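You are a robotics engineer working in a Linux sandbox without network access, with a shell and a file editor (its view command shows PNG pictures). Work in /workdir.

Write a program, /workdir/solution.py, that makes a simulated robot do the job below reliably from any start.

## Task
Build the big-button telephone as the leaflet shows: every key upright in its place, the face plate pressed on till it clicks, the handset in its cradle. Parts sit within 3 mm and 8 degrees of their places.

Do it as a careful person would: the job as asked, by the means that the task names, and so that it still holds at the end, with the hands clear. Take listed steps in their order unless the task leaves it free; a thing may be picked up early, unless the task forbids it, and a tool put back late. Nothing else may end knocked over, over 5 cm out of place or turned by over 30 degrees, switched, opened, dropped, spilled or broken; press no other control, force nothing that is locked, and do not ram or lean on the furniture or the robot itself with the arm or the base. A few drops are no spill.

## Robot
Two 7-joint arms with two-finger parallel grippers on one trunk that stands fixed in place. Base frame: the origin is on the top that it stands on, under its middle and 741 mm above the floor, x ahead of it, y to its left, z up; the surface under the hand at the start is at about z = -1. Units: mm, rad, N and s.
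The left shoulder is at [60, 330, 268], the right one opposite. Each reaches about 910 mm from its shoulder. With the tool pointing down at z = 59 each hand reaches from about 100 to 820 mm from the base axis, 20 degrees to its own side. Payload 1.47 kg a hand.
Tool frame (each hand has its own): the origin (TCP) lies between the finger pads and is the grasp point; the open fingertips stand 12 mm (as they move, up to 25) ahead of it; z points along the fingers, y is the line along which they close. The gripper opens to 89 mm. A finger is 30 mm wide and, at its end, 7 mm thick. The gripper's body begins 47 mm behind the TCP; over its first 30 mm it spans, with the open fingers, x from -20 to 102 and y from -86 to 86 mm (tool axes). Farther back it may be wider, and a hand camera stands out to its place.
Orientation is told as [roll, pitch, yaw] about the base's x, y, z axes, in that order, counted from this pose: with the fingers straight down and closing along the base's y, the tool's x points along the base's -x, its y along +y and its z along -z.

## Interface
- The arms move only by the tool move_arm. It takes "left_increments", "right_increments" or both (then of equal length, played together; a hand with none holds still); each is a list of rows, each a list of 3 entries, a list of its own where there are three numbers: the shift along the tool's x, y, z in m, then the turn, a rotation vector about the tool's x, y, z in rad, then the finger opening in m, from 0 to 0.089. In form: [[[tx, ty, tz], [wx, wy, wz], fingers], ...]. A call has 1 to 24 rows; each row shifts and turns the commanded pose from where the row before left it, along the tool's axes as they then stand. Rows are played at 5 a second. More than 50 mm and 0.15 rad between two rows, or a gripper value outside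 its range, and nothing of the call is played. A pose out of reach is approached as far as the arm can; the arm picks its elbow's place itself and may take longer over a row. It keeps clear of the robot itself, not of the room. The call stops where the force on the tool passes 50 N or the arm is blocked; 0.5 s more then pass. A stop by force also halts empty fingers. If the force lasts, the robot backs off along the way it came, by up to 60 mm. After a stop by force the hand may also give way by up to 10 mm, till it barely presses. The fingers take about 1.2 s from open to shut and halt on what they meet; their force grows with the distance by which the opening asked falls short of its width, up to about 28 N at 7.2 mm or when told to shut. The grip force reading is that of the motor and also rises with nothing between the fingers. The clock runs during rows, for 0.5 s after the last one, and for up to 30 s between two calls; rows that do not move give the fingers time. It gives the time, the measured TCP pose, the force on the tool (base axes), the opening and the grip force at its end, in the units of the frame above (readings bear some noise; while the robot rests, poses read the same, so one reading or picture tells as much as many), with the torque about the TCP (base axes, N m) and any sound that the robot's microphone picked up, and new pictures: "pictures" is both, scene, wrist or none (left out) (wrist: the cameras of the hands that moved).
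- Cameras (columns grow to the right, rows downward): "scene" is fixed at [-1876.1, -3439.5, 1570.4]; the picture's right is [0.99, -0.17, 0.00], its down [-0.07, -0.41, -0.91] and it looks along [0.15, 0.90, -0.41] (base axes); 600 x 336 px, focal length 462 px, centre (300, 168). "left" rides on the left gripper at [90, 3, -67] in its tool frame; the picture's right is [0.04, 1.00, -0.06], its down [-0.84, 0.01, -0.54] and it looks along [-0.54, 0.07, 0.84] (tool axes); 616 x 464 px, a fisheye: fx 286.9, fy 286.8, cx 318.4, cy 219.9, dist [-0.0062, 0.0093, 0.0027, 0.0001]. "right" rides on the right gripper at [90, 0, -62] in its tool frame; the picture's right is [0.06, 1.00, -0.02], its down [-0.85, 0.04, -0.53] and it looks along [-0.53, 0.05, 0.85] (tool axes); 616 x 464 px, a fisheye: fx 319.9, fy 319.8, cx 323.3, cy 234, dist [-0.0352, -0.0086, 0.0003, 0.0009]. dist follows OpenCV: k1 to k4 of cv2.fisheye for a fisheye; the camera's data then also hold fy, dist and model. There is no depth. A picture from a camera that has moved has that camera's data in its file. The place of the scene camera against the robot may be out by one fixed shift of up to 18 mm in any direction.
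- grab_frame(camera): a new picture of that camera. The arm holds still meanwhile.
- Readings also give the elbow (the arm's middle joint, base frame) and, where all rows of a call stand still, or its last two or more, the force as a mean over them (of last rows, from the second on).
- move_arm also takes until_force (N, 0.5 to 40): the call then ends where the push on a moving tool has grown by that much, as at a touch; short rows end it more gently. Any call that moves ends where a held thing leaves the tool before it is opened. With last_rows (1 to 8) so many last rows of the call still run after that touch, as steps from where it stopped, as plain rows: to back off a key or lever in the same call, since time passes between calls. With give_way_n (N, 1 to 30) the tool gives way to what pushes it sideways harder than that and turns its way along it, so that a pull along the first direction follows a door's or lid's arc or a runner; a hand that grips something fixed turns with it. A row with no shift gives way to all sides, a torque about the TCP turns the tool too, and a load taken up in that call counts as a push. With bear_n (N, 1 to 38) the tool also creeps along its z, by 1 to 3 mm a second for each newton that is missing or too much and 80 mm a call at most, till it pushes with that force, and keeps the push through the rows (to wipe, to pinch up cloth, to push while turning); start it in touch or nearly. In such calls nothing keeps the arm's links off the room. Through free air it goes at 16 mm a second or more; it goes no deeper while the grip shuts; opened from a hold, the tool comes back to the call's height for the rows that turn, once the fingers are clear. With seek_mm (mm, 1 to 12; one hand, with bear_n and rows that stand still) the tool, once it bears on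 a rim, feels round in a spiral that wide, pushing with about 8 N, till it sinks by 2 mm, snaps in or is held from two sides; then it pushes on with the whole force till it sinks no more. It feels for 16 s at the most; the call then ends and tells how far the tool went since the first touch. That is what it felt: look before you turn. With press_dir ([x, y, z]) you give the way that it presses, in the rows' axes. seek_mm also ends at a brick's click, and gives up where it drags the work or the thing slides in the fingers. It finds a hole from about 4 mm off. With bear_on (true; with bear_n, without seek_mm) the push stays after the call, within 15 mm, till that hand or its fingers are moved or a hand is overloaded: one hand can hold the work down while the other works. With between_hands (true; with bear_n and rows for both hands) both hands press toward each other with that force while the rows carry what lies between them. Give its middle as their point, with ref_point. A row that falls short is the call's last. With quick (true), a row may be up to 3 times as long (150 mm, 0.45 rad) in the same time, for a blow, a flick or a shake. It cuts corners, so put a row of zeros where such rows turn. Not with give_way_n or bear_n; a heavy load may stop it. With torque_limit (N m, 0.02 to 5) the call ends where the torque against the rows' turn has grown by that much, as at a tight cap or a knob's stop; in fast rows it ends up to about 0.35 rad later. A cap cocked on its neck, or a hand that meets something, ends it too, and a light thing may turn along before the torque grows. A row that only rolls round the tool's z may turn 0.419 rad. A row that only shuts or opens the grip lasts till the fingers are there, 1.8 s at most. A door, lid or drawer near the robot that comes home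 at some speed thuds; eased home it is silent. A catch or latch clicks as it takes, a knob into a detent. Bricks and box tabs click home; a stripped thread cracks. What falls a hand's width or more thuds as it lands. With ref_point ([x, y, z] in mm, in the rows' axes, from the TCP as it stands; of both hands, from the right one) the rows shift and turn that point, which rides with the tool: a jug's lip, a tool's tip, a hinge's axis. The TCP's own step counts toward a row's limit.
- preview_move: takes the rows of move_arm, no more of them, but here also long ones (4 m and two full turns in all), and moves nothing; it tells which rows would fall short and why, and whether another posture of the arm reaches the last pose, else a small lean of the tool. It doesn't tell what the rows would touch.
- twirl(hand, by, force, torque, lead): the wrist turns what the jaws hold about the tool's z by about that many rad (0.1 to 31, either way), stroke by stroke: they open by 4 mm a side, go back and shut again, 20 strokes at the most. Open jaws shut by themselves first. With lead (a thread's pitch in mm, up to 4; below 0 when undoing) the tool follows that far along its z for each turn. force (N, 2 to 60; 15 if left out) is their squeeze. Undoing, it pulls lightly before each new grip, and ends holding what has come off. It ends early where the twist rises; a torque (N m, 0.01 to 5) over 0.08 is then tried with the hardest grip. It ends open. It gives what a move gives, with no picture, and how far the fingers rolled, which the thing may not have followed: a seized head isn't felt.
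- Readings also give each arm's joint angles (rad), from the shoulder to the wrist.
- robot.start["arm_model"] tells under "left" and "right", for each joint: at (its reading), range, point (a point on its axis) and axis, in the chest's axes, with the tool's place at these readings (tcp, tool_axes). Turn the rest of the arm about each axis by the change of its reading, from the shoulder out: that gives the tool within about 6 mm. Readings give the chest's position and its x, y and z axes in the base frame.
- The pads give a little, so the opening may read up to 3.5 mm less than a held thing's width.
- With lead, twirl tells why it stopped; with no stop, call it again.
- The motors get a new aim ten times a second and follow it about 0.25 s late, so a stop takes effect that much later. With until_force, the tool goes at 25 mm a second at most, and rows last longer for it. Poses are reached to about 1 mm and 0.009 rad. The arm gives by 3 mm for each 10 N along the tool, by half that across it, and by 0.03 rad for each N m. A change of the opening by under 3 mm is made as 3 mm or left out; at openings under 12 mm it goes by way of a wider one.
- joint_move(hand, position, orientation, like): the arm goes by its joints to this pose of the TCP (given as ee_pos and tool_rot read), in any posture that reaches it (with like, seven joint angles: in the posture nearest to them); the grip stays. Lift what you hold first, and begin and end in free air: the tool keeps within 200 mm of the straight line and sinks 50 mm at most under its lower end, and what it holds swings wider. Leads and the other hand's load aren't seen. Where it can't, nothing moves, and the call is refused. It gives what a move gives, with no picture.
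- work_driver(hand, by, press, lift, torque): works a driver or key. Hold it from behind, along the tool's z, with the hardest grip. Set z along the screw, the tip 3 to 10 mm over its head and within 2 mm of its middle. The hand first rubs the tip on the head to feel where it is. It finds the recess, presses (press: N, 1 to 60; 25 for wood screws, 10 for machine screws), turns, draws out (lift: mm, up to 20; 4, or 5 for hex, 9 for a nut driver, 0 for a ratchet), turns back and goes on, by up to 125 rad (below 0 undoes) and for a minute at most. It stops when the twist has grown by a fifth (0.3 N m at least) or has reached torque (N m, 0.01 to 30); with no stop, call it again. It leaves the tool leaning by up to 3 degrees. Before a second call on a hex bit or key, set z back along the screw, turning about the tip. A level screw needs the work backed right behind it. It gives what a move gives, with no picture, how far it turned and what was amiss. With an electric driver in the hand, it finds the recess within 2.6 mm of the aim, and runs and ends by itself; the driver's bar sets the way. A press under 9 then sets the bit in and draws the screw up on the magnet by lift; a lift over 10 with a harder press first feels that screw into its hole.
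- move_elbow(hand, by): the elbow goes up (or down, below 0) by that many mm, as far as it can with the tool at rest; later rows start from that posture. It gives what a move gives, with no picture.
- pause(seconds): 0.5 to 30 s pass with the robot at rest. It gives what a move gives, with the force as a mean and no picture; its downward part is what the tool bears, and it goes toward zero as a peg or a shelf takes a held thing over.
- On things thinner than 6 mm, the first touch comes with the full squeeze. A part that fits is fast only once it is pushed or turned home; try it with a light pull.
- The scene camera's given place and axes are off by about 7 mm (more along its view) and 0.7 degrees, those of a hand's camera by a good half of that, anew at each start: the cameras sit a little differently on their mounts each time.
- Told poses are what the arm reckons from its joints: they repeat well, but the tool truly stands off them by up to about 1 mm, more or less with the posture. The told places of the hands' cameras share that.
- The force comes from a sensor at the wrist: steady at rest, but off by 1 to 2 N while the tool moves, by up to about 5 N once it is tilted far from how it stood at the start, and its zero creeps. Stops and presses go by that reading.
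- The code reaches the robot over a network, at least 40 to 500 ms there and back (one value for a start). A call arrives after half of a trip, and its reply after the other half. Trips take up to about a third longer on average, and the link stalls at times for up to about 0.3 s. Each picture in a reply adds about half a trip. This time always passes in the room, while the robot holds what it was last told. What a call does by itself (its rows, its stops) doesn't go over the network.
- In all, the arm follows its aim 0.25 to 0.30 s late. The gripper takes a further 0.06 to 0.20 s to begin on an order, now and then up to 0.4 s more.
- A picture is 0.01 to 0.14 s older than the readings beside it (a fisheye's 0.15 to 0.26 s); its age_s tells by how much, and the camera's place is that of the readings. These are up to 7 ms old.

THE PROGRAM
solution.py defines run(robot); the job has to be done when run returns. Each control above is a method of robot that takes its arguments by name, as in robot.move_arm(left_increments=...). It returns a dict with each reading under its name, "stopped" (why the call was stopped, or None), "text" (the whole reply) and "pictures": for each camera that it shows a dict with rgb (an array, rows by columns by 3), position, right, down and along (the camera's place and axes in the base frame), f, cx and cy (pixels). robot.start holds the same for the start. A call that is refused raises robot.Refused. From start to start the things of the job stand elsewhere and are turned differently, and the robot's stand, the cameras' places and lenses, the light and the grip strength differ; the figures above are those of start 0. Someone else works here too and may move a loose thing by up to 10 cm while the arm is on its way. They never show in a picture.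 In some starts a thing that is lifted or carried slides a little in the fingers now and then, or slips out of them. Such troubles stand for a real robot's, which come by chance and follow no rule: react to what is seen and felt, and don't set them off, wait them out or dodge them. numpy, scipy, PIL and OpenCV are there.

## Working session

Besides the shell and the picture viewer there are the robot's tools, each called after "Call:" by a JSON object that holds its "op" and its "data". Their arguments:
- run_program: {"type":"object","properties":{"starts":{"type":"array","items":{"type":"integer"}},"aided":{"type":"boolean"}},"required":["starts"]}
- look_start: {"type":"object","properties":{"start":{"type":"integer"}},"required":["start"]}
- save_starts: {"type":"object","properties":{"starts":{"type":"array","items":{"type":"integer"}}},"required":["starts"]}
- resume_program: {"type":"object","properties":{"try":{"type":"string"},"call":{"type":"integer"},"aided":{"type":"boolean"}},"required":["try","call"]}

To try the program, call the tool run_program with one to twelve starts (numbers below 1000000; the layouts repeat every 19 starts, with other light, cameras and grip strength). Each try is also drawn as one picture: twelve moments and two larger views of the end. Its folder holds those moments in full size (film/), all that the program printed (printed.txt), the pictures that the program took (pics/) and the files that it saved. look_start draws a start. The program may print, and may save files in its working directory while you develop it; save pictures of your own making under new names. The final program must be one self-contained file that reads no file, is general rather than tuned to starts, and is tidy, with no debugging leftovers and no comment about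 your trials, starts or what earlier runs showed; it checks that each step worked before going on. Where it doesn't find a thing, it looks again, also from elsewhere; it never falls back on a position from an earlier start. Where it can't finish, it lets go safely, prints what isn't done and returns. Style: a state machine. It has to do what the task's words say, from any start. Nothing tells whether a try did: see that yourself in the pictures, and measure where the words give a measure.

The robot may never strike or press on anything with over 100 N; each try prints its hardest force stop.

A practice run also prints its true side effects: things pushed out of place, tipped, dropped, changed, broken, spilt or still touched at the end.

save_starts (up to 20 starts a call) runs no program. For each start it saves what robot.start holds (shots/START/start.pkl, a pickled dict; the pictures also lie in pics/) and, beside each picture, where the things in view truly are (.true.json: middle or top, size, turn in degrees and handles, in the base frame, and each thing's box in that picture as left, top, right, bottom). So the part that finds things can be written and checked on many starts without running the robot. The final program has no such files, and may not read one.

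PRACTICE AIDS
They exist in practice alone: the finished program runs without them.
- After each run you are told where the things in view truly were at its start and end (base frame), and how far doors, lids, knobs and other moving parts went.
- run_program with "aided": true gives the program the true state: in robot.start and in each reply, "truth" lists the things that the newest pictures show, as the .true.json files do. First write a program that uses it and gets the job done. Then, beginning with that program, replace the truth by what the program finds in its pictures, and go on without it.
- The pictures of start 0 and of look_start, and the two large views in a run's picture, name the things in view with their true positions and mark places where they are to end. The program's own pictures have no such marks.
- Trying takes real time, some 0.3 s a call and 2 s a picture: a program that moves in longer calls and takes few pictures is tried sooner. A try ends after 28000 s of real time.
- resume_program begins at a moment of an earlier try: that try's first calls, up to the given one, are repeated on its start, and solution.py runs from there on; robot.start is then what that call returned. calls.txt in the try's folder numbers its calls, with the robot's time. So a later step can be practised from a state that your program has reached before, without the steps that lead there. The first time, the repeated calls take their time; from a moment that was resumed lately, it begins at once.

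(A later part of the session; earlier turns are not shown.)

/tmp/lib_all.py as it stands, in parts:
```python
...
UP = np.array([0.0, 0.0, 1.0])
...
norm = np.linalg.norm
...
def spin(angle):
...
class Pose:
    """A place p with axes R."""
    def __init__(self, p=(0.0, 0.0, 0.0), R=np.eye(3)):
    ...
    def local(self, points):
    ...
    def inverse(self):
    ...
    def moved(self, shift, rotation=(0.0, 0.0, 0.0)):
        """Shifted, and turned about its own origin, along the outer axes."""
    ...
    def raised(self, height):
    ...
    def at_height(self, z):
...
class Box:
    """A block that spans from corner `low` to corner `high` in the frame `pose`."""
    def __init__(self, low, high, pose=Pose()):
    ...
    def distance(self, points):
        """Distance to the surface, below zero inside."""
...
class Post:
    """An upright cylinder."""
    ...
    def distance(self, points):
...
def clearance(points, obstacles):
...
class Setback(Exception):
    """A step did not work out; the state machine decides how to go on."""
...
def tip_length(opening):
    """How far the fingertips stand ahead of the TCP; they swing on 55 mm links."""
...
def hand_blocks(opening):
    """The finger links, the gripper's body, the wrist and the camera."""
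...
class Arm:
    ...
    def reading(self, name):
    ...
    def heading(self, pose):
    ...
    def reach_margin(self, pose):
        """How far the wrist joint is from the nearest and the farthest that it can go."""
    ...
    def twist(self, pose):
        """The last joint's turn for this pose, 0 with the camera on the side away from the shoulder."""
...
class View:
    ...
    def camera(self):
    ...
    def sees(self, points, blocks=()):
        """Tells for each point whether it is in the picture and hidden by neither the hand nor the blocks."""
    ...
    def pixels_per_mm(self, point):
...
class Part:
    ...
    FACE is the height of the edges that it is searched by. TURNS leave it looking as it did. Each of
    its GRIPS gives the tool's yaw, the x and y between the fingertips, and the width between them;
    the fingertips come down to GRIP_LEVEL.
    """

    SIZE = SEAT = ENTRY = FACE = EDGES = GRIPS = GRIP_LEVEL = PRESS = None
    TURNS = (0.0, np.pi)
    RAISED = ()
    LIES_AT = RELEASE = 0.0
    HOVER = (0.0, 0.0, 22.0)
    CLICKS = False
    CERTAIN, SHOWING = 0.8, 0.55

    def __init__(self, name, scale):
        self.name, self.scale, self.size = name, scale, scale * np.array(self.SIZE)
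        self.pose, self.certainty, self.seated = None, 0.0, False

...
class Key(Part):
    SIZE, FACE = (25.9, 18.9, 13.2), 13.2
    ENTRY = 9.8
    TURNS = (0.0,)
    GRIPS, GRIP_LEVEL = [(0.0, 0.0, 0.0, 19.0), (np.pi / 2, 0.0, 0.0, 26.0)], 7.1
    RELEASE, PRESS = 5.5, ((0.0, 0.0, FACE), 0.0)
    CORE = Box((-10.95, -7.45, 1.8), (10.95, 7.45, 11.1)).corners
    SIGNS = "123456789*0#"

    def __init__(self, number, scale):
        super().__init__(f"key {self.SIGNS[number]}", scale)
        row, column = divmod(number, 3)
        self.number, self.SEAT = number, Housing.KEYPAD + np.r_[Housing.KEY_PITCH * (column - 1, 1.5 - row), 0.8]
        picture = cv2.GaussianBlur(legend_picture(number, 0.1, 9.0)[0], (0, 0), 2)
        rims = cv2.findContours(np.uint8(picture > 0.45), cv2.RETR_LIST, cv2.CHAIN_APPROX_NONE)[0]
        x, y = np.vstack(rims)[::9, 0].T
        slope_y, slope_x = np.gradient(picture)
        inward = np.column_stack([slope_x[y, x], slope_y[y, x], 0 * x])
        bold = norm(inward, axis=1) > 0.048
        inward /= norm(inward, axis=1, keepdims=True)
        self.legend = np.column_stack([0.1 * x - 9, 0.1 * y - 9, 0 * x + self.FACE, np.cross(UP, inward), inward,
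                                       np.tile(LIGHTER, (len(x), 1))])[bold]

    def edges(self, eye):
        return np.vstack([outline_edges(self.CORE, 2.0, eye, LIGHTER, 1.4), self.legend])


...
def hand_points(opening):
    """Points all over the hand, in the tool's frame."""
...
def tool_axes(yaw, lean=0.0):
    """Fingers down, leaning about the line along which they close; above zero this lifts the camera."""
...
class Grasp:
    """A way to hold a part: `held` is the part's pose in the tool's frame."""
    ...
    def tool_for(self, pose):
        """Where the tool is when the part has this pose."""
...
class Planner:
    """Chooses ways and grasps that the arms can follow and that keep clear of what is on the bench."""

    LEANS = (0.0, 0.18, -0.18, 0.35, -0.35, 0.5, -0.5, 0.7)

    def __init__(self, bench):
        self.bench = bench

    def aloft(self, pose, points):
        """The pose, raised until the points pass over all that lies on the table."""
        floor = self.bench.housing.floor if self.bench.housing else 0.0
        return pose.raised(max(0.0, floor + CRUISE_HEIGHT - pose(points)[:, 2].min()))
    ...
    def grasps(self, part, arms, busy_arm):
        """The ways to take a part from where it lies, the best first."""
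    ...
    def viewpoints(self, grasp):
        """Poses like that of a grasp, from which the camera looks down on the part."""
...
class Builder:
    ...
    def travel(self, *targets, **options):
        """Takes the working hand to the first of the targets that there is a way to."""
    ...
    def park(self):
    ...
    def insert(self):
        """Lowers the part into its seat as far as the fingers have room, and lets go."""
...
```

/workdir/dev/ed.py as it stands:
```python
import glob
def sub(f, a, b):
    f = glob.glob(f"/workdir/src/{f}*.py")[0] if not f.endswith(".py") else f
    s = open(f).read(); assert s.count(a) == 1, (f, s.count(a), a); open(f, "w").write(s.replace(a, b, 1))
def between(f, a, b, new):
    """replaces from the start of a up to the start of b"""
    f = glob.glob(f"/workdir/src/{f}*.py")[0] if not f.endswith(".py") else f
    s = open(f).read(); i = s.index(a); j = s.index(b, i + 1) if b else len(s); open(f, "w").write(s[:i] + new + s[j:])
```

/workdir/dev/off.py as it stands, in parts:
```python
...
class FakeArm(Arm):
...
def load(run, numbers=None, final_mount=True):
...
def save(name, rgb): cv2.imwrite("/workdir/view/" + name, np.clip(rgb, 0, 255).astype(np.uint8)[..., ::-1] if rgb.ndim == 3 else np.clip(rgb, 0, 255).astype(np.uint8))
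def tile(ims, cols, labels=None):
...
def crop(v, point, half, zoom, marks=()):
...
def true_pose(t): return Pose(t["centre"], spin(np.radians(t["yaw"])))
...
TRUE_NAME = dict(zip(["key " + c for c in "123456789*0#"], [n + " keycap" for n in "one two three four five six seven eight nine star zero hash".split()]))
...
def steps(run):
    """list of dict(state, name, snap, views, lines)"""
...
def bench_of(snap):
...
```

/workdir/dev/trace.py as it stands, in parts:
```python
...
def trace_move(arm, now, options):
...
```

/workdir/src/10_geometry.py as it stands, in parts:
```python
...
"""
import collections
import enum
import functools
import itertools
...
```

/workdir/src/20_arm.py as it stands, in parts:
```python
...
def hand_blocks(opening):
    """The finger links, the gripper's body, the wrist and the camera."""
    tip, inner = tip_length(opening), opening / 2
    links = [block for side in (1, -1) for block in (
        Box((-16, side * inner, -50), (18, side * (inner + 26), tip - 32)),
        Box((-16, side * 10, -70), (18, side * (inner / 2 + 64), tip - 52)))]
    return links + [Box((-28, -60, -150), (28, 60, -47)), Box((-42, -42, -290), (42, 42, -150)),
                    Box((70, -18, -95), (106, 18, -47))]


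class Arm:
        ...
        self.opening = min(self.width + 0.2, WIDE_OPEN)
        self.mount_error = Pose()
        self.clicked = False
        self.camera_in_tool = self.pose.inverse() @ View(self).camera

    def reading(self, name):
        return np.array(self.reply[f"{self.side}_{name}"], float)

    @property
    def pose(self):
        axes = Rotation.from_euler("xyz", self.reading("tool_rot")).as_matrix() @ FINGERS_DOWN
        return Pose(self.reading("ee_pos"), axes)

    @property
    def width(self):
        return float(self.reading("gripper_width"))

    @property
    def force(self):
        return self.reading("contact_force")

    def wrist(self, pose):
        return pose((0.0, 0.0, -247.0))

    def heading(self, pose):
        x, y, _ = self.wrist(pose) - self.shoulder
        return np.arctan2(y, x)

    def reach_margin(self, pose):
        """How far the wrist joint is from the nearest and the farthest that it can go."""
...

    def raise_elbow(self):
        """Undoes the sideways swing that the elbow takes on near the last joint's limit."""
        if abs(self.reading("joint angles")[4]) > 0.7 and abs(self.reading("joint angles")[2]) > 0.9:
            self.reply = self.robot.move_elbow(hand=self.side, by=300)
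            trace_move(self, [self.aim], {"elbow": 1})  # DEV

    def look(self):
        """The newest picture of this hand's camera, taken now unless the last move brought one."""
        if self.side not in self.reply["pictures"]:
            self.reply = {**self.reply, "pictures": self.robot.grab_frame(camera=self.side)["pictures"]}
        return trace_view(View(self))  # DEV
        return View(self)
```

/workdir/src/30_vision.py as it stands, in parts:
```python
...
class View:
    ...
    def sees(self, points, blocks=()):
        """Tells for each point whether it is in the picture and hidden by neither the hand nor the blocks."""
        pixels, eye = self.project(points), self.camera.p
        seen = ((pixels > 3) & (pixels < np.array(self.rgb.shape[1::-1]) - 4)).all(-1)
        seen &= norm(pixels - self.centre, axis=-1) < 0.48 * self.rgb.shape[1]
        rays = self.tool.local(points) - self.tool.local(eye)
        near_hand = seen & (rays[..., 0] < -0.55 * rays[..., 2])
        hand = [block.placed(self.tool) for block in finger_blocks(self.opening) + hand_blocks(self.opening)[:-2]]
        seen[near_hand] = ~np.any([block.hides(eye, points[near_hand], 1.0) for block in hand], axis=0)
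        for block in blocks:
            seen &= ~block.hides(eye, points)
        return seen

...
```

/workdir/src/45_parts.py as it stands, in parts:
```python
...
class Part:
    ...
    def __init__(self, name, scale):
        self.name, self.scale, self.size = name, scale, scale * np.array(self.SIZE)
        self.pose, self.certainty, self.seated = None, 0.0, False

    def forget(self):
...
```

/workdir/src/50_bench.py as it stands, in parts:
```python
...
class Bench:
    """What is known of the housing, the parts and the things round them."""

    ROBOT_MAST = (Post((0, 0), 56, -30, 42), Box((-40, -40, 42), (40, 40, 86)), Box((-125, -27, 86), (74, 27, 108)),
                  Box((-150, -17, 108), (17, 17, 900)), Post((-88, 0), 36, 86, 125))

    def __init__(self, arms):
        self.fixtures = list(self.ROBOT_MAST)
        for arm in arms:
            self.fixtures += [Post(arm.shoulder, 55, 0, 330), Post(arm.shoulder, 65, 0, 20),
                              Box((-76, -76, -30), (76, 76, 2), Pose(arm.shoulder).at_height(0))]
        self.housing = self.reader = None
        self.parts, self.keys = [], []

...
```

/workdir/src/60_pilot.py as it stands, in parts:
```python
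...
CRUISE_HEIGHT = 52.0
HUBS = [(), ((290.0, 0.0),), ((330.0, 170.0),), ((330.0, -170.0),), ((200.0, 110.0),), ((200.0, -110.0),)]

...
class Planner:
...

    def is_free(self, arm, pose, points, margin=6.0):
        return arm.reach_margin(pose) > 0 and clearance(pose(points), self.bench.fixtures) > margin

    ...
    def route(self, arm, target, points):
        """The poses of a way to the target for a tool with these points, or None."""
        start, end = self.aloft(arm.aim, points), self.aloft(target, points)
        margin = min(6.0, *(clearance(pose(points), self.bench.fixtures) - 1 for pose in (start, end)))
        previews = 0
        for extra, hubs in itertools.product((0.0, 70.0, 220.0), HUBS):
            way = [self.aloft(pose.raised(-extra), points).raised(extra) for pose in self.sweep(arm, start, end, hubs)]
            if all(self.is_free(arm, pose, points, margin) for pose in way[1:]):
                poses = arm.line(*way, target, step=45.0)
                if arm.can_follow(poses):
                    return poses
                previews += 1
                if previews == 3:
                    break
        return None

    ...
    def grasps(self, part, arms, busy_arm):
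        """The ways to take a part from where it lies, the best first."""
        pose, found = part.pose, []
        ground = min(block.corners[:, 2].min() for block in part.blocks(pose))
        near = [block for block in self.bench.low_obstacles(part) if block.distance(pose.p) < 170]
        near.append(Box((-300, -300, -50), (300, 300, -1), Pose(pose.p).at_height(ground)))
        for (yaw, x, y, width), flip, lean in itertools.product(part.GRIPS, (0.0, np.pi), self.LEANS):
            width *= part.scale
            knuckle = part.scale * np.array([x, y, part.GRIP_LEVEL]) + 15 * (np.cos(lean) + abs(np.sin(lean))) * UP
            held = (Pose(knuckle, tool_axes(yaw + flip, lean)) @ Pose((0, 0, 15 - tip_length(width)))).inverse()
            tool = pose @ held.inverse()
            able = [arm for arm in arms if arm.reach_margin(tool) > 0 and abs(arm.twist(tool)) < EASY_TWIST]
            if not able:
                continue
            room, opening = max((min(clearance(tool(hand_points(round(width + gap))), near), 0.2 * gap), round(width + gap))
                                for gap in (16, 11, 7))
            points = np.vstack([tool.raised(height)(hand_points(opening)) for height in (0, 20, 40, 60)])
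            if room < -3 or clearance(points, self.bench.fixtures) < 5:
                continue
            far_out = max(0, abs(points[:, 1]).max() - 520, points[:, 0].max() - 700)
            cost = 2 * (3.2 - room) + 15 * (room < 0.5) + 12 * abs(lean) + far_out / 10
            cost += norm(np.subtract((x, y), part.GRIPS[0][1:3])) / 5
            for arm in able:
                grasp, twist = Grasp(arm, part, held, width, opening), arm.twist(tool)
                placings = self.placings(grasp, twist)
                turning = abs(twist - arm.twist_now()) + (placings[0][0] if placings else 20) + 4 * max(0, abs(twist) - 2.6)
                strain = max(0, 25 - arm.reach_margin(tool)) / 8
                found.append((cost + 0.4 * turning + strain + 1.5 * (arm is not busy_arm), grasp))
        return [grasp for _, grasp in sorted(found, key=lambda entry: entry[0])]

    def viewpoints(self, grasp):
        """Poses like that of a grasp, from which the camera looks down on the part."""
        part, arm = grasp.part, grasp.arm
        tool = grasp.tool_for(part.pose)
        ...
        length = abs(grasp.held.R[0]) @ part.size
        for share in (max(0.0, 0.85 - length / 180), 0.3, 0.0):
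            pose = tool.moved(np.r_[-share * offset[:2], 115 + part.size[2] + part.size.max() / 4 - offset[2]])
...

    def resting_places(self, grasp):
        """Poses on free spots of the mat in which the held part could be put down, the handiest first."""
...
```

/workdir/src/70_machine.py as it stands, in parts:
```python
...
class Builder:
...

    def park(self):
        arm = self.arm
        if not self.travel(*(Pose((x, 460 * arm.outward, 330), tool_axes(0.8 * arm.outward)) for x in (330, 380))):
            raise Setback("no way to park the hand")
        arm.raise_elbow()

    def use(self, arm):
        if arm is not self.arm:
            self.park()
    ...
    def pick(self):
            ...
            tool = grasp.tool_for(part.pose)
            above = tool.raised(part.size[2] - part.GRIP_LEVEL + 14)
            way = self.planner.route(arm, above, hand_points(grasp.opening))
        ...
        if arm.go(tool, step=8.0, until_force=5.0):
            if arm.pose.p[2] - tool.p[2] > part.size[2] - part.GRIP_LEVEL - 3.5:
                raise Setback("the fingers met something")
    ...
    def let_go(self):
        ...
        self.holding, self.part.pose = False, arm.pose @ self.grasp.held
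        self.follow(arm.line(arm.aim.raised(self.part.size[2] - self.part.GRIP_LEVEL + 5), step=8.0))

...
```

View /workdir/view/m.png

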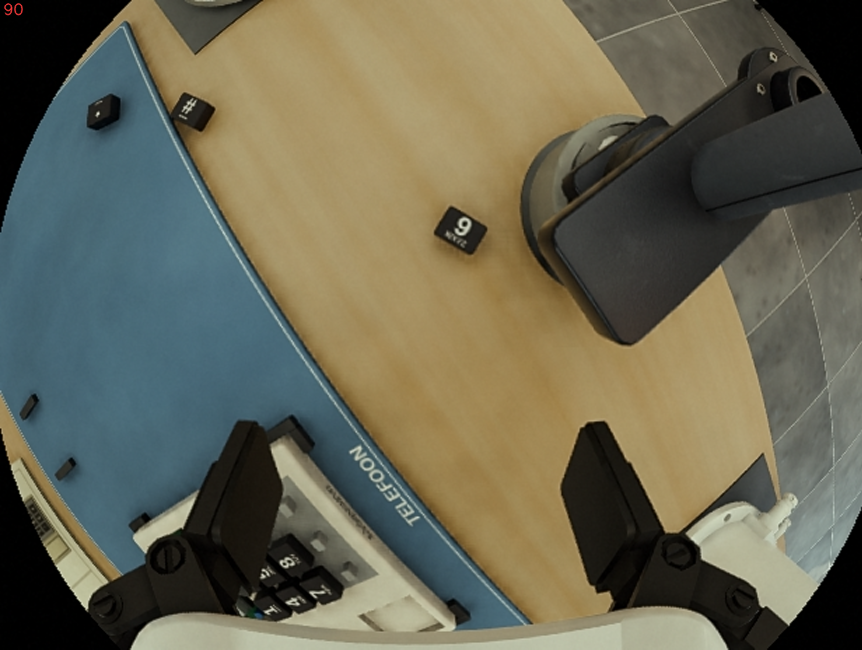

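```bash
cd /workdir && grep -E "mv r|^## " runs/013_start8/log.txt | sed -E 's/.*mv r t([0-9.]+) n[0-9]+ (\[[^]]*\]) rot (\[[^]]*\]).* q (\[[^]]*\])(.{0,14}).*/\1 \2 \3 \4 \5/' | awk '($1+0>478 && $1+0<735)' | cut -c1-130 | head -24; grep -h "elbow" runs/01[23]*/log.txt | sed -E 's/.*mv (.) t([0-9.]+) .* q (\[[^]]*\]).*/\1 \3/' | sort | uniq -c | sort -rn | head -20; cat runs/01[23]*/log.txt | grep preview | sed -E 's/.*\(row [0-9]+: ([^;]*);.*/\1/' | sort | uniq -c
```

```text
478.5 [336.4  35.6  79. ] [  0.6  -0.3 174.5] [ 1.1  0.2 -0.2  2.3  0.   0.7  1. ]    
480.2 [336.7  35.5 101.5] [  0.6  -0.2 174.6] [ 1.1  0.2 -0.2  2.2  0.   0.8  1. ]    
486.6 [ 328.2 -459.9  329.7] [  0.3  -0.1 -46.1] [ 0.9 -1.1 -0.7  2.2 -0.7  1.8 -2. ]    
730.8 [ 480.2 -354.    82.6] [  0.7  -0.4 -24.8] [ 1.6 -1.  -1.6  2.3 -1.1  1.2 -2. ]    
734.0 [ 419.7 -328.9   60. ] [  1.    0.2 -25.4] [ 1.5 -1.  -1.5  2.5 -1.2  1.1 -1.9]    
      2 l [-2.9  0.7  2.7  2.3 -0.3  1.5 -2.5]
      1 l [-3.1  0.7  2.8  2.3 -0.2  1.5 -2.5]
      1 l [-3.   0.7  2.7  2.3 -0.3  1.5 -2.5]
     10 joint 1 at its end (1 is at the shoulder)
     16 the arm would meet the robot's body
```

```bash
cd /workdir && PYTHONPATH=dev python3 - <<'E'
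from ed import *
sub("10","import collections\n","import collections\nimport contextlib\n")
between("20","    def raise_elbow","    def look",'''    @property
    def elbow_swing(self):
        return abs(self.reading("joint angles")[2])

    def relax(self):
        """Undoes, in free air, the sideways swing that the elbow takes on near the last joint's limit."""
        easy = [-self.outward * self.heading(self.aim), -0.7, 0.0, 2.3, 0.0, 1.5, self.outward * self.twist(self.aim)]
        with contextlib.suppress(self.robot.Refused):
            self.reply = self.robot.joint_move(hand=self.side, position=self.reading("ee_pos").tolist(),
                                               orientation=self.reading("tool_rot").tolist(), like=list(map(float, easy)))
            trace_move(self, [self.aim], {"relax": 1})  # DEV
            self.aim = self.pose

''')
sub("50","""            self.fixtures += [Post(arm.shoulder, 55, 0, 330), Post(arm.shoulder, 65, 0, 20),
                              Box((-76, -76, -30), (76, 76, 2), Pose(arm.shoulder).at_height(0))]
""","""            self.fixtures += [Post(arm.shoulder, 55, 0, 330), Post(arm.shoulder, 65, 0, 20)]
""")
sub("60","""HUBS = [""","""SIDESTEPS = [np.zeros(3)] + [length * spin(k * np.pi / 4)[0] for length in (20, 40, 60) for k in range(8)]
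HUBS = [""")
sub("60","""    def is_free(self""",'''    def way_out(self, pose, points):
        """The nearest pose aloft, and well clear of the fixtures, to which the way is straight; or None."""
        aloft, points = self.aloft(pose, points), pose(points)
        near = [fixture for fixture in self.bench.fixtures if clearance(points, [fixture]) < 80]
        for sidestep in SIDESTEPS:
            shift = aloft.p + sidestep - pose.p
            if all(clearance(points + share * shift, near) > 3 + 7 * share for share in (1.0, 0.25, 0.5, 0.75)):
                return aloft.moved(sidestep)
        return None

    def is_free(self''')
sub("60","""        start, end = self.aloft(arm.aim, points), self.aloft(target, points)
""","""        start, end = (self.way_out(pose, points) or self.aloft(pose, points) for pose in (arm.aim, target))
""")
sub("60","""            points = np.vstack([tool.raised(height)(hand_points(opening)) for height in (0, 20, 40, 60)])
            if room < -3 or clearance(points, self.bench.fixtures) < 5:
                continue
""","""            above = tool.raised(part.grip_depth + 14)
            points = np.vstack([tool(hand_points(opening)), above(hand_points(opening))])
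            if room < -3 or clearance(points, self.bench.fixtures) < 4 or not self.way_out(above, hand_points(opening)):
                continue
""")
between("60","        for share in (max(0.0, 0.85","    def resting_places","""        for height, share in itertools.product((115, 165), (max(0.0, 0.85 - length / 180), 0.3, 0.0)):
            pose = tool.moved(np.r_[-share * offset[:2], height + part.size[2] + part.size.max() / 4 - offset[2]])
            pose = self.aloft(pose, hand_points(grasp.opening))
            ray = (pose @ arm.camera_in_tool).local(part.pose.p)
            if ray[2] > 0.8 * norm(ray) and self.is_free(arm, pose, hand_points(grasp.opening)):
                yield pose

""")
sub("20","""    return links + [Box((-28, -60, -150), (28, 60, -47)), Box((-42, -42, -290), (42, 42, -150)),
                    Box((70, -18, -95), (106, 18, -47))]""","""    return links + [Box((-21, -60, -77), (28, 60, -47)), Box((-32, -60, -150), (32, 60, -77)),
                    Box((-42, -42, -290), (42, 42, -120)), Box((70, -18, -95), (106, 18, -47))]""")
sub("30","hand_blocks(self.opening)[:-2]","hand_blocks(self.opening)[:-3]")
sub("45","""        self.pose, self.certainty, self.seated = None, 0.0, False
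""","""        self.grip_depth = self.size[2] - scale * self.GRIP_LEVEL
        self.pose, self.certainty, self.seated = None, 0.0, False
""")
sub("70","tool.raised(part.size[2] - part.GRIP_LEVEL + 14)","tool.raised(part.grip_depth + 14)")
sub("70","> part.size[2] - part.GRIP_LEVEL - 3.5","> part.grip_depth - 3.5")
sub("70","self.part.size[2] - self.part.GRIP_LEVEL + 5","self.part.grip_depth + 5")
between("70","    def park","    def use",'''    def park(self):
        arm = self.arm
        if not self.travel(*(Pose((x, 450 * arm.outward, 330), tool_axes(np.pi)) for x in (320, 370))):
            raise Setback("no way to park the hand")
        if arm.elbow_swing > 0.5:
            arm.relax()

''')
E
python3 dev/t_plan.py 013_start17 013_start6 013_start8 012_start5 012_start18 2>&1 | cut -c1-250
```

```text
013_start17 key 2 (356.0, -27.0, 3.3) yaw -141.0 tilt 0.0 [('l', (-0.18), -84, 6), ('l', (0.18), 95, 6), ('l', (-0.18), 0, 6), ('r', (0.18), -7, 6), ('l', (-0.35), -79, 4), ('l', (0.35), 100, 6), ('r', (0.18), 89, 6), ('r', (-0.18), -90, 6)]
013_start17 key 9 (78.0, 32.0, -4.7) yaw 78.0 tilt 0.0 []
013_start6 key # (136.0, -272.0, -8.5) yaw -99.0 tilt 0.0 []
013_start8 key 9 (82.0, -44.0, -1.4) yaw 111.0 tilt 0.0 [('l', (-0.18), 15, 2), ('l', (-0.35), 14, 3), ('r', (-0.18), -150, 2), ('l', (-0.5), 13, 1), ('l', (0.7), -167, 6)]
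012_start5 key 1 (459.0, 37.0, -0.8) yaw -66.0 tilt 0.0 [('l', (-0.18), 55, 6), ('l', (0.18), -124, 6), ('r', (-0.18), -17, 6), ('l', (-0.18), -27, 6), ('l', (0.35), 69, 6), ('l', (0.35), -127, 6), ('l', (-0.35), -110, 5), ('r', (0.18), 162, 6)]
012_start5 key 9 (60.0, 81.0, -8.8) yaw -158.0 tilt 0.0 [('r', (-0.35), -57, 3), ('l', (-0.35), 91, 3), ('r', (-0.5), 16, 2), ('r', (-0.5), -53, 2), ('l', (-0.5), 82, 3), ('l', (0.5), -97, 6), ('l', (0.7), -107, 6), ('r', (0.5), 126, 6)]
012_start18 key * (395.0, 162.0, 5.5) yaw 134.0 tilt 0.0 [('r', (-0.18), -97, 6), ('l', (-0.18), 64, 6), ('l', (0.18), -115, 6), ('r', (0.18), 82, 6), ('r', (-0.18), -10, 6), ('r', (-0.35), -93, 5), ('l', (0.5), -28, 6), ('r', (0.18), 169, 6)]
```

```bash
cd /workdir && cat > /tmp/dbg.py <<'E'
import sys; sys.path.insert(0, "/workdir/dev")
from off import *
for run,name in (("013_start17","key 9"),("013_start6","key #")):
    S = steps(run); B, _ = bench_of(S[0]["snap"]); T = pickle.load(open(f"/workdir/runs/{run}/end.pkl", "rb"))["truth"]
    arms = [FakeArm("left"), FakeArm("right")]
    for a, s in zip(arms, S[0]["snap"]["arms"]): a.twist_now = lambda: 0.0; a.camera_in_tool = Pose(*s[3])
    for p in B.parts: p.pose = true_pose(T[TRUE_NAME[p.name]]).raised(-p.size[2] / 2)
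    P = Planner(B); part=[p for p in B.parts if p.name==name][0]; pose=part.pose
    for (yaw, x, y, width), flip, lean in itertools.product(part.GRIPS, (0.0, np.pi), P.LEANS):
        width *= part.scale
        knuckle = part.scale * np.array([x, y, part.GRIP_LEVEL]) + 15 * (np.cos(lean) + abs(np.sin(lean))) * UP
        held = (Pose(knuckle, tool_axes(yaw + flip, lean)) @ Pose((0, 0, 15 - tip_length(width)))).inverse()
        tool = pose @ held.inverse(); hp=hand_points(round(width+7)); pts=np.vstack([tool(hp),tool.raised(20)(hp)])
        c=[f.distance(pts).min() for f in B.fixtures]; k=np.argmin(c); j=B.fixtures[k].distance(pts).argmin()
        if min(c)>-8: print(name,"%.1f %.0f %.2f"%(yaw,flip,lean),"clr %.1f"%min(c),k,hp[j%len(hp)],j//len(hp),[(a.side[0],int(a.reach_margin(tool)),int(np.degrees(a.twist(tool)))) for a in arms])
E
python3 /tmp/dbg.py
```

```text
key 9 0.0 0 0.18 clr -7.4 2 [ 28.     8.57 -62.  ] 0 [('l', 29, -18), ('r', 183, 171)]
key 9 0.0 0 0.50 clr -1.8 2 [ 70.   0. -47.] 0 [('l', -24, -25), ('r', 222, 173)]
key 9 0.0 0 0.70 clr -0.7 1 [18.   39.   -7.45] 0 [('l', -31, -33), ('r', 171, 173)]
key 9 0.0 3 -0.18 clr -6.1 1 [-21.   -42.86 -47.  ] 0 [('l', 29, 161), ('r', 183, -8)]
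key 9 0.0 3 -0.35 clr -2.1 1 [-16.   -39.    -7.45] 1 [('l', -4, 158), ('r', 228, -7)]
key 9 0.0 3 -0.50 clr -1.4 1 [-16.   -39.    -7.45] 0 [('l', -24, 154), ('r', 222, -6)]
key 9 1.6 0 -0.35 clr -5.2 2 [-21.    42.86 -47.  ] 1 [('l', 108, 59), ('r', 133, -85)]
key 9 1.6 0 -0.50 clr -1.0 0 [-15.    23.5   24.19] 0 [('l', 128, 54), ('r', 138, -79)]
key 9 1.6 3 0.35 clr -6.6 2 [ 28.   -42.86 -62.  ] 0 [('l', 108, -120), ('r', 133, 94)]
key 9 1.6 3 0.50 clr -2.1 2 [ 28.   -42.86 -47.  ] 1 [('l', 128, -125), ('r', 138, 100)]
key 9 1.6 3 0.70 clr -1.7 0 [ 15.   -23.5   24.19] 0 [('l', 159, -130), ('r', 151, 106)]
key # 0.0 0 -0.18 clr -1.5 7 [-32. -60. -77.] 0 [('l', 151, 162), ('r', -91, 29)]
key # 0.0 0 -0.35 clr 2.9 8 [-15.   -20.    24.55] 0 [('l', 187, 161), ('r', -50, 22)]
key # 0.0 0 -0.50 clr 2.1 8 [-15.   -20.    24.55] 0 [('l', 214, 159), ('r', -14, 18)]
key # 0.0 3 0.18 clr -7.0 7 [ 88.  18. -95.] 0 [('l', 151, -17), ('r', -91, -150)]
key # 0.0 3 0.35 clr -7.0 7 [106.  18. -79.] 0 [('l', 187, -18), ('r', -50, -157)]
key # 0.0 3 0.50 clr -6.9 7 [106.  18. -47.] 0 [('l', 214, -20), ('r', -14, -161)]
key # 0.0 3 0.70 clr -1.1 7 [106.  18. -47.] 0 [('l', 238, -22), ('r', 34, -164)]
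key # 1.6 0 0.18 clr -5.6 7 [ 28. -60. -47.] 0 [('l', 94, -110), ('r', -92, 148)]
key # 1.6 0 0.35 clr -3.8 7 [106. -18. -95.] 0 [('l', 78, -113), ('r', -52, 155)]
key # 1.6 0 0.50 clr -3.8 7 [106. -18. -47.] 0 [('l', 62, -116), ('r', -16, 159)]
key # 1.6 0 0.70 clr -0.8 8 [ 15.   -23.5   24.19] 0 [('l', 39, -119), ('r', 31, 163)]
key # 1.6 3 -0.18 clr -4.2 7 [-32.  60. -77.] 0 [('l', 94, 69), ('r', -92, -31)]
key # 1.6 3 -0.35 clr 0.5 8 [-15.    23.5   24.19] 0 [('l', 78, 66), ('r', -52, -24)]
key # 1.6 3 -0.50 clr -0.3 8 [-15.    23.5   24.19] 0 [('l', 62, 63), ('r', -16, -20)]
```

```bash
cd /workdir && cat > /tmp/dbg2.py <<'E'
import sys; sys.path.insert(0, "/workdir/dev")
from off import *
ims=[];labs=[]
def ring(c,r,z): a=np.linspace(0,2*np.pi,48); return np.c_[c[0]+r*np.cos(a),c[1]+r*np.sin(a),0*a+z]
for run,p,c in (("013_start17",(78,32,2),(0,0)),("013_start6",(136,-272,0),(60,-330))):
    V=load(run); p=np.array(p,float)
    cand=[(norm(v.camera.p-p),n) for n,v in V.items() if v.sees(p[None])[0]]
    got=[]
    for d,n in sorted(cand):
        if all(norm(V[n].camera.p-V[m].camera.p)>90 for m in got): got.append(n)
    for n in got[:3]:
        v=V[n]; half=90*v.pixels_per_mm(p)
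        marks=[ring(c,56 if c[0]==0 else 65,0),ring(c,56 if c[0]==0 else 65,42 if c[0]==0 else 20)]
        if c[0]==0: marks.append(Box((-40,-40,42),(40,40,86)).corners)
        ims.append(crop(v,p+.3*(np.r_[c,60]-p),half,200/half,marks)); labs.append("%d %s"%(n,v.camera.p.round()))
save("m.png",tile([np.clip(i*1.5,0,255) for i in ims],3,labs))
E
python3 /tmp/dbg2.py
```

```text
(no output)
```

View /workdir/view/m.png

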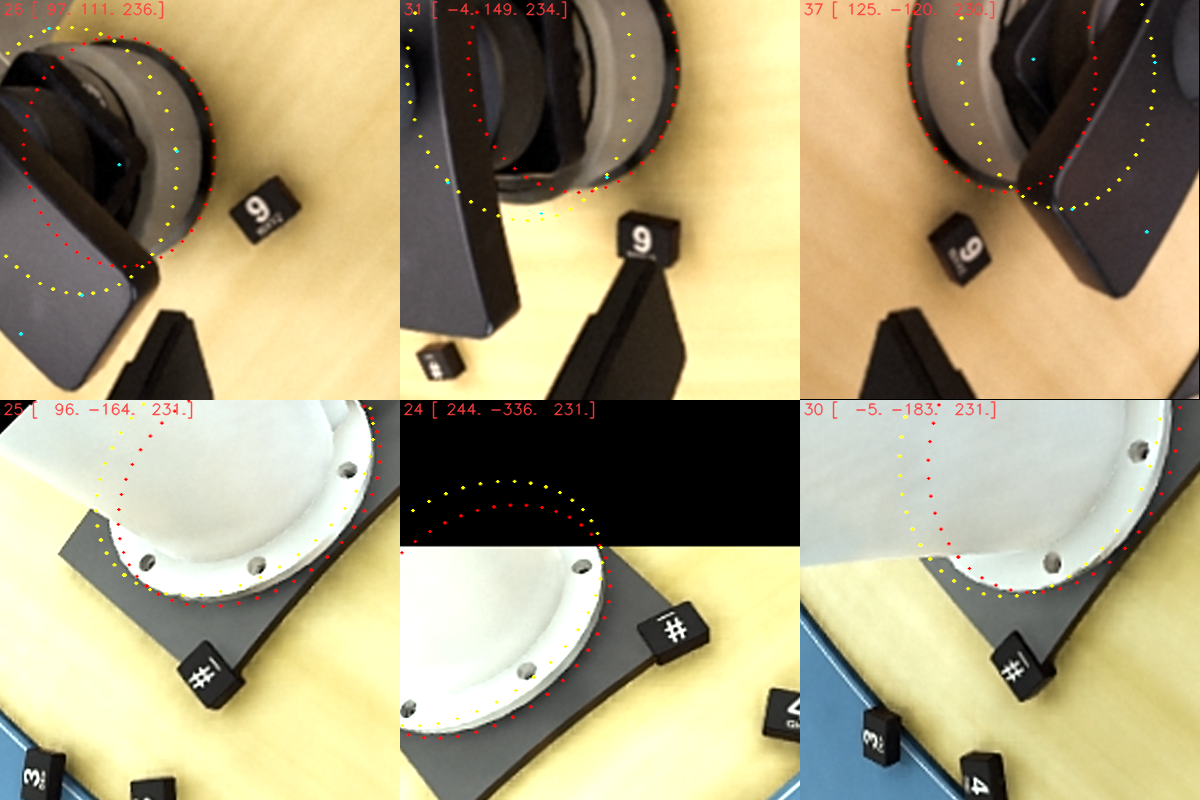

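```bash
cd /workdir && cat > /tmp/dbg2.py <<'E'
import sys; sys.path.insert(0, "/workdir/dev")
from off import *
ims=[];labs=[]
def ring(c,r,z): a=np.linspace(0,2*np.pi,48); return np.c_[c[0]+r*np.cos(a),c[1]+r*np.sin(a),0*a+z]
allv=[]
for run in ("012_start5","012_start18","013_start15"):
    for n,v in load(run).items():
        v.run=run; allv.append(v) if v.camera.p[0]<260 and v.camera.p[2]<150 else None
for c,p in (((0,0),(20,0,30)),((60,-330),(70,-300,20))):
    p=np.array(p,float)
    cand=sorted([v for v in allv if v.sees(p[None])[0]],key=lambda v:norm(v.camera.p-p)); got=[]
    for v in cand:
        if all(norm(v.camera.p-m.camera.p)>50 for m in got): got.append(v)
    for v in got[:3]:
        half=80*v.pixels_per_mm(p)
        marks=[ring(c,55,0),ring(c,55,12),Box((-32,-32,30),(32,32,45)).corners,ring(c,48,22)] if c[0]==0 else [ring(c,63,0),ring(c,63,8),ring(c,48,20),ring(c,48,70)]
        ims.append(crop(v,p,half,200/half,marks)); labs.append("%s %d %s"%(v.run[4:],v.number,v.camera.p.round()))
save("m.png",tile([255*(i/255.)**.6 for i in ims],3,labs))
E
python3 /tmp/dbg2.py
```

```text
(no output)
```

View /workdir/view/m.png

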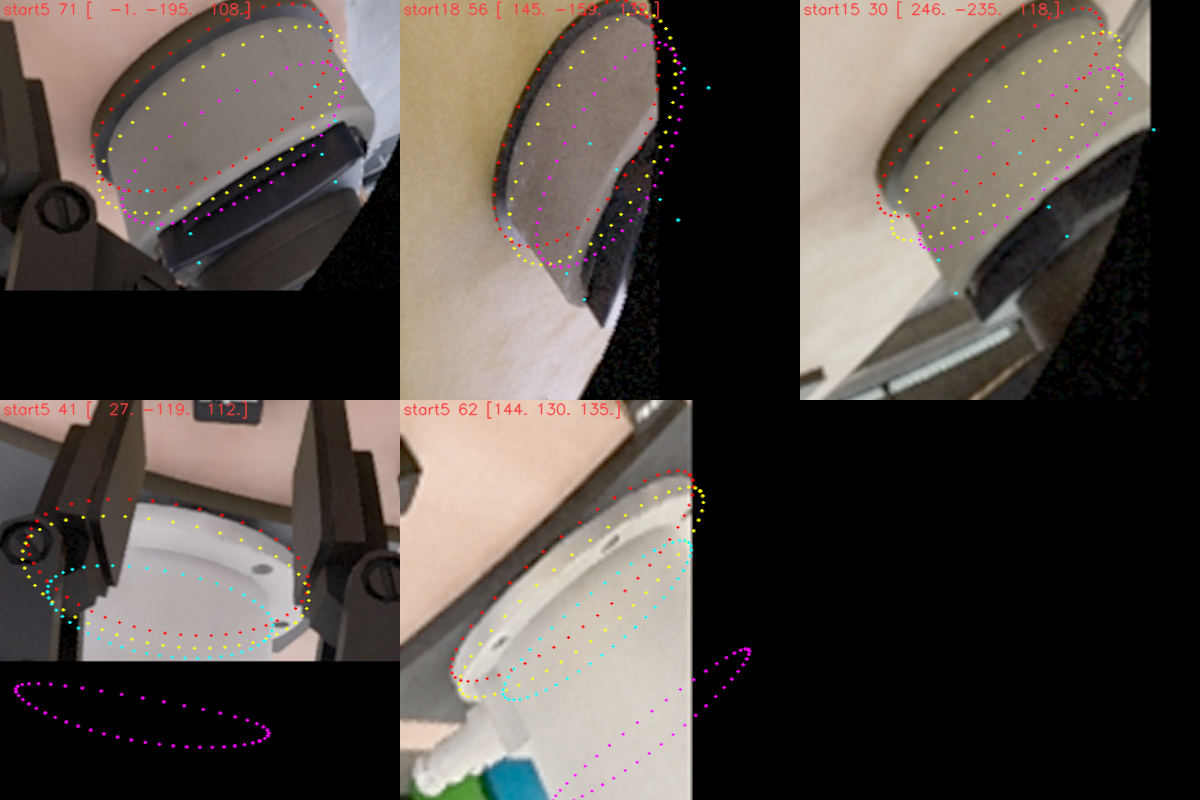

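```bash
cd /workdir && PYTHONPATH=dev python3 - <<'E'
from ed import *
between("50","    ROBOT_MAST =","    def __init__(self, arms)","""    ROBOT_MAST = (Post((0, 0), 54, -30, 0), Post((0, 0), 49, 0, 56), Post((0, 0), 40, 56, 86),
                  Box((-125, -27, 86), (74, 27, 108)), Box((-150, -17, 108), (17, 17, 900)), Post((-88, 0), 36, 86, 125))

""")
sub("50","[Post(arm.shoulder, 55, 0, 330), Post(arm.shoulder, 65, 0, 20)]","[Post(arm.shoulder, 63, 0, 6), Post(arm.shoulder, 48, 0, 200), Post(arm.shoulder, 55, 200, 330)]")
E
python3 dev/t_plan.py 013_start17 013_start6 013_start8 012_start5 2>&1 | cut -c1-250; python3 /tmp/dbg.py | grep -v "clr -"
```

```text
013_start17 key 2 (356.0, -27.0, 3.3) yaw -141.0 tilt 0.0 [('l', (-0.18), -84, 6), ('l', (0.18), 95, 6), ('l', (-0.18), 0, 6), ('r', (0.18), -7, 6), ('l', (-0.35), -79, 4), ('l', (0.35), 100, 6), ('r', (0.18), 89, 6), ('r', (-0.18), -90, 6)]
013_start17 key 9 (78.0, 32.0, -4.7) yaw 78.0 tilt 0.0 []
013_start6 key # (136.0, -272.0, -8.5) yaw -99.0 tilt 0.0 [('l', (-0.5), 63, 2), ('l', (-0.5), 159, 2), ('l', (0.7), -22, 4), ('l', (0.7), -119, 6), ('r', (0.7), 163, 6), ('r', (0.7), -164, 4)]
013_start8 key 9 (82.0, -44.0, -1.4) yaw 111.0 tilt 0.0 [('l', (-0.18), 15, 2), ('l', (-0.35), 14, 3), ('r', (-0.18), -150, 2), ('l', (-0.5), 13, 1), ('l', (0.7), -167, 6)]
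012_start5 key 1 (459.0, 37.0, -0.8) yaw -66.0 tilt 0.0 [('l', (-0.18), 55, 6), ('l', (0.18), -124, 6), ('r', (-0.18), -17, 6), ('l', (-0.18), -27, 6), ('l', (0.35), 69, 6), ('l', (0.35), -127, 6), ('l', (-0.35), -110, 5), ('r', (0.18), 162, 6)]
012_start5 key 9 (60.0, 81.0, -8.8) yaw -158.0 tilt 0.0 [('r', (-0.35), 18, 2), ('r', (-0.35), -57, 3), ('l', (-0.35), 91, 3), ('r', (-0.5), 16, 2), ('r', (-0.5), -53, 3), ('l', (-0.5), 82, 4), ('l', (0.5), -97, 6), ('l', (0.7), -107, 6)]
key 9 0.0 0 0.70 clr 4.1 3 [ 70.  18. -47.] 0 [('l', -31, -33), ('r', 171, 173)]
key 9 0.0 3 -0.35 clr 0.1 1 [-16.   -39.    -7.45] 0 [('l', -4, 158), ('r', 228, -7)]
key 9 0.0 3 -0.50 clr 2.7 1 [-16.   -39.    -7.45] 0 [('l', -24, 154), ('r', 222, -6)]
key 9 1.6 0 -0.50 clr 1.5 3 [-21.  60. -47.] 1 [('l', 128, 54), ('r', 138, -79)]
key 9 1.6 3 0.70 clr 3.2 3 [ 18.   -56.69 -27.81] 1 [('l', 159, -130), ('r', 151, 106)]
key # 0.0 0 -0.18 clr 5.5 10 [-32. -60. -77.] 0 [('l', 151, 162), ('r', -91, 29)]
key # 0.0 0 -0.35 clr 5.7 9 [-15.   -20.    24.55] 0 [('l', 187, 161), ('r', -50, 22)]
key # 0.0 0 -0.50 clr 8.1 9 [-15.   -20.    24.55] 0 [('l', 214, 159), ('r', -14, 18)]
key # 0.0 3 0.18 clr 0.0 10 [ 88.  18. -95.] 0 [('l', 151, -17), ('r', -91, -150)]
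key # 0.0 3 0.50 clr 0.1 10 [106.  18. -47.] 0 [('l', 214, -20), ('r', -14, -161)]
key # 0.0 3 0.70 clr 5.9 10 [106.  18. -47.] 0 [('l', 238, -22), ('r', 34, -164)]
key # 1.6 0 0.18 clr 1.4 10 [ 28. -60. -47.] 0 [('l', 94, -110), ('r', -92, 148)]
key # 1.6 0 0.35 clr 3.2 10 [106. -18. -95.] 0 [('l', 78, -113), ('r', -52, 155)]
key # 1.6 0 0.50 clr 3.2 10 [106. -18. -47.] 0 [('l', 62, -116), ('r', -16, 159)]
key # 1.6 0 0.70 clr 7.5 10 [106. -18. -47.] 0 [('l', 39, -119), ('r', 31, 163)]
key # 1.6 3 -0.18 clr 2.8 10 [-32.  60. -77.] 0 [('l', 94, 69), ('r', -92, -31)]
key # 1.6 3 -0.35 clr 4.0 9 [-15.    23.5   24.19] 0 [('l', 78, 66), ('r', -52, -24)]
key # 1.6 3 -0.50 clr 6.9 9 [-10.    23.5   24.19] 0 [('l', 62, 63), ('r', -16, -20)]
```

```bash
cd /workdir && PYTHONPATH=dev python3 - <<'E'
from ed import *
sub("60","LEANS = (0.0, 0.18, -0.18, 0.35, -0.35, 0.5, -0.5, 0.7)","LEANS = (0.0, 0.18, -0.18, 0.35, -0.35, 0.5, -0.5, -0.62, 0.7, 0.9)")
sub("60","""            knuckle = part.scale * np.array([x, y, part.GRIP_LEVEL]) + 15 * (np.cos(lean) + abs(np.sin(lean))) * UP
""","""            level = part.GRIP_LEVEL - (abs(lean) > Grasp.MOST_LEAN) * part.DEEPER
            knuckle = part.scale * np.array([x, y, level]) + 15 * (np.cos(lean) + abs(np.sin(lean))) * UP
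""")
sub("45","LIES_AT = RELEASE = 0.0","LIES_AT = RELEASE = DEEPER = 0.0")
sub("45","""    GRIPS, GRIP_LEVEL = [(0.0, 0.0, 0.0, 19.0), (np.pi / 2, 0.0, 0.0, 26.0)], 7.1
""","""    GRIPS, GRIP_LEVEL, DEEPER = [(0.0, 0.0, 0.0, 19.0), (np.pi / 2, 0.0, 0.0, 26.0)], 7.1, 3.5
""")
E
cat > dev/t_cover.py <<'E'
import sys; sys.path.insert(0, "/workdir/dev")
from off import *
S = steps("013_start17"); B, _ = bench_of(S[0]["snap"])
arms = [FakeArm("left"), FakeArm("right")]
for a, s in zip(arms, S[0]["snap"]["arms"]): a.twist_now = lambda: 0.0; a.camera_in_tool = Pose(*s[3])
for p in B.parts: p.pose=None
P = Planner(B); k=B.keys[8]
for x,y,z,yaws in eval(sys.argv[1]):
  for yaw in yaws:
    k.pose=Pose((x,y,z),spin(np.radians(yaw))); t=time.time(); G=P.grasps(k,arms,arms[0])
    print(x,y,z,yaw,"%.1fs"%(time.time()-t)," ".join("%s%+.2f/%d/v%d"%(g.arm.side[0],g.lean*np.sign(g.tool_for(k.pose).R[2,0]),np.degrees(g.arm.twist(g.tool_for(k.pose))),len(list(P.viewpoints(g)))) for g in G[:6]))
E
python3 dev/t_cover.py "[(78,32,-5,(78,60,45,20,0)),(78,32,-11,(78,)),(78,32,3,(78,)),(74,29,-5,(78,)),(136,-272,-8,(-99,-80,-50))]"; python3 - <<'E'
import json,glob
for s in (2,21,5,24,43,62,1005,8,27,46,65):
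    T={}
    for f in glob.glob(f"/workdir/shots/{s}/**/*.true.json",recursive=True):
        for t in json.load(open(f)): T[t["name"]]=t
    print(s,[(n[:4],T[n]["centre"],T[n].get("yaw")) for n in ("telephone base","hash keycap","one keycap") if n in T])
E
```

```text
78 32 -5 78 0.1s l-0.62/51/v1 r-0.62/-75/v1
78 32 -5 60 0.1s r-0.35/-21/v1 l-0.35/134/v1 r-0.50/-20/v1 r-0.62/-19/v1 r+0.90/162/v0
78 32 -5 45 0.1s l-0.35/116/v2 r-0.35/-34/v2 r-0.50/-31/v1 l-0.50/108/v1 r-0.62/-30/v2 l-0.62/102/v2
78 32 -5 20 0.1s l-0.35/89/v2 r-0.35/-55/v2 l-0.50/82/v2 r-0.50/-51/v2 l-0.62/77/v1 r-0.62/-49/v1
78 32 -5 0 0.1s l-0.50/64/v2 r-0.50/-68/v2 l-0.62/60/v1 r-0.62/-65/v1 r+0.90/121/v0 l+0.90/-126/v0
78 32 -11 78 0.1s l-0.62/51/v1 r-0.62/-75/v1
78 32 3 78 0.1s l+0.90/-134/v0 r+0.90/111/v0
74 29 -5 78 0.1s 
136 -272 -8 -99 0.1s l-0.50/159/v2 l-0.62/61/v2 l+0.70/-22/v4 l-0.62/158/v2 l+0.70/-119/v4 r-0.62/16/v2
136 -272 -8 -80 0.1s l-0.18/88/v2 l-0.35/84/v2 l-0.50/81/v2 l-0.62/78/v2 l+0.70/3/v6 r-0.62/-10/v2
136 -272 -8 -50 0.1s l-0.18/119/v2 l-0.35/115/v2 l-0.50/111/v2 l-0.62/109/v2 r-0.62/1/v2 r-0.50/1/v2Traceback (most recent call last):
  File "<stdin>", line 5, in <module>
TypeError: string indices must be integers, not 'str'
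```

```bash
cd /workdir && python3 - <<'E'
import json,glob
for s in (2,21,5,24,43,62,8,27,46,65,17,1005):
    T={}
    for f in glob.glob(f"/workdir/shots/{s}/**/*.true.json",recursive=True):
        d=json.load(open(f)); d=d if isinstance(d,list) else d.get("things",d)
        for t in d: T[t["name"]]=t
    print(s,[(n[:4],T[n]["centre"],T[n].get("yaw")) for n in ("telephone base","hash keycap","nine keycap") if n in T])
E
```

```text
2 [('hash', [152.0, -171.0, -1.0], 8.0), ('nine', [152.0, 25.0, -1.0], -149.0)]
21 [('hash', [152.0, -171.0, -1.0], 8.0), ('nine', [152.0, 25.0, -1.0], -149.0)]
5 [('tele', [330.0, 106.0, 16.0], -90.0), ('hash', [132.0, -225.0, -2.0], 81.0)]
24 [('tele', [330.0, 106.0, 16.0], -90.0), ('hash', [132.0, -225.0, -2.0], 81.0)]
43 [('hash', [132.0, -225.0, -2.0], 81.0), ('nine', [60.0, 81.0, -2.0], -158.0)]
62 [('hash', [132.0, -225.0, -2.0], 81.0), ('nine', [60.0, 81.0, -2.0], -158.0)]
8 [('hash', [163.0, -220.0, 5.0], 111.0)]
27 [('hash', [163.0, -220.0, 5.0], 111.0), ('nine', [82.0, -44.0, 5.0], 111.0)]
46 [('hash', [163.0, -220.0, 5.0], 111.0)]
65 [('hash', [163.0, -220.0, 5.0], 111.0)]
17 [('hash', [154.0, -124.0, 2.0], -79.0), ('nine', [78.0, 32.0, 2.0], 78.0)]
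1005 [('hash', [154.0, -124.0, 2.0], -79.0), ('nine', [78.0, 32.0, 2.0], 78.0)]
```

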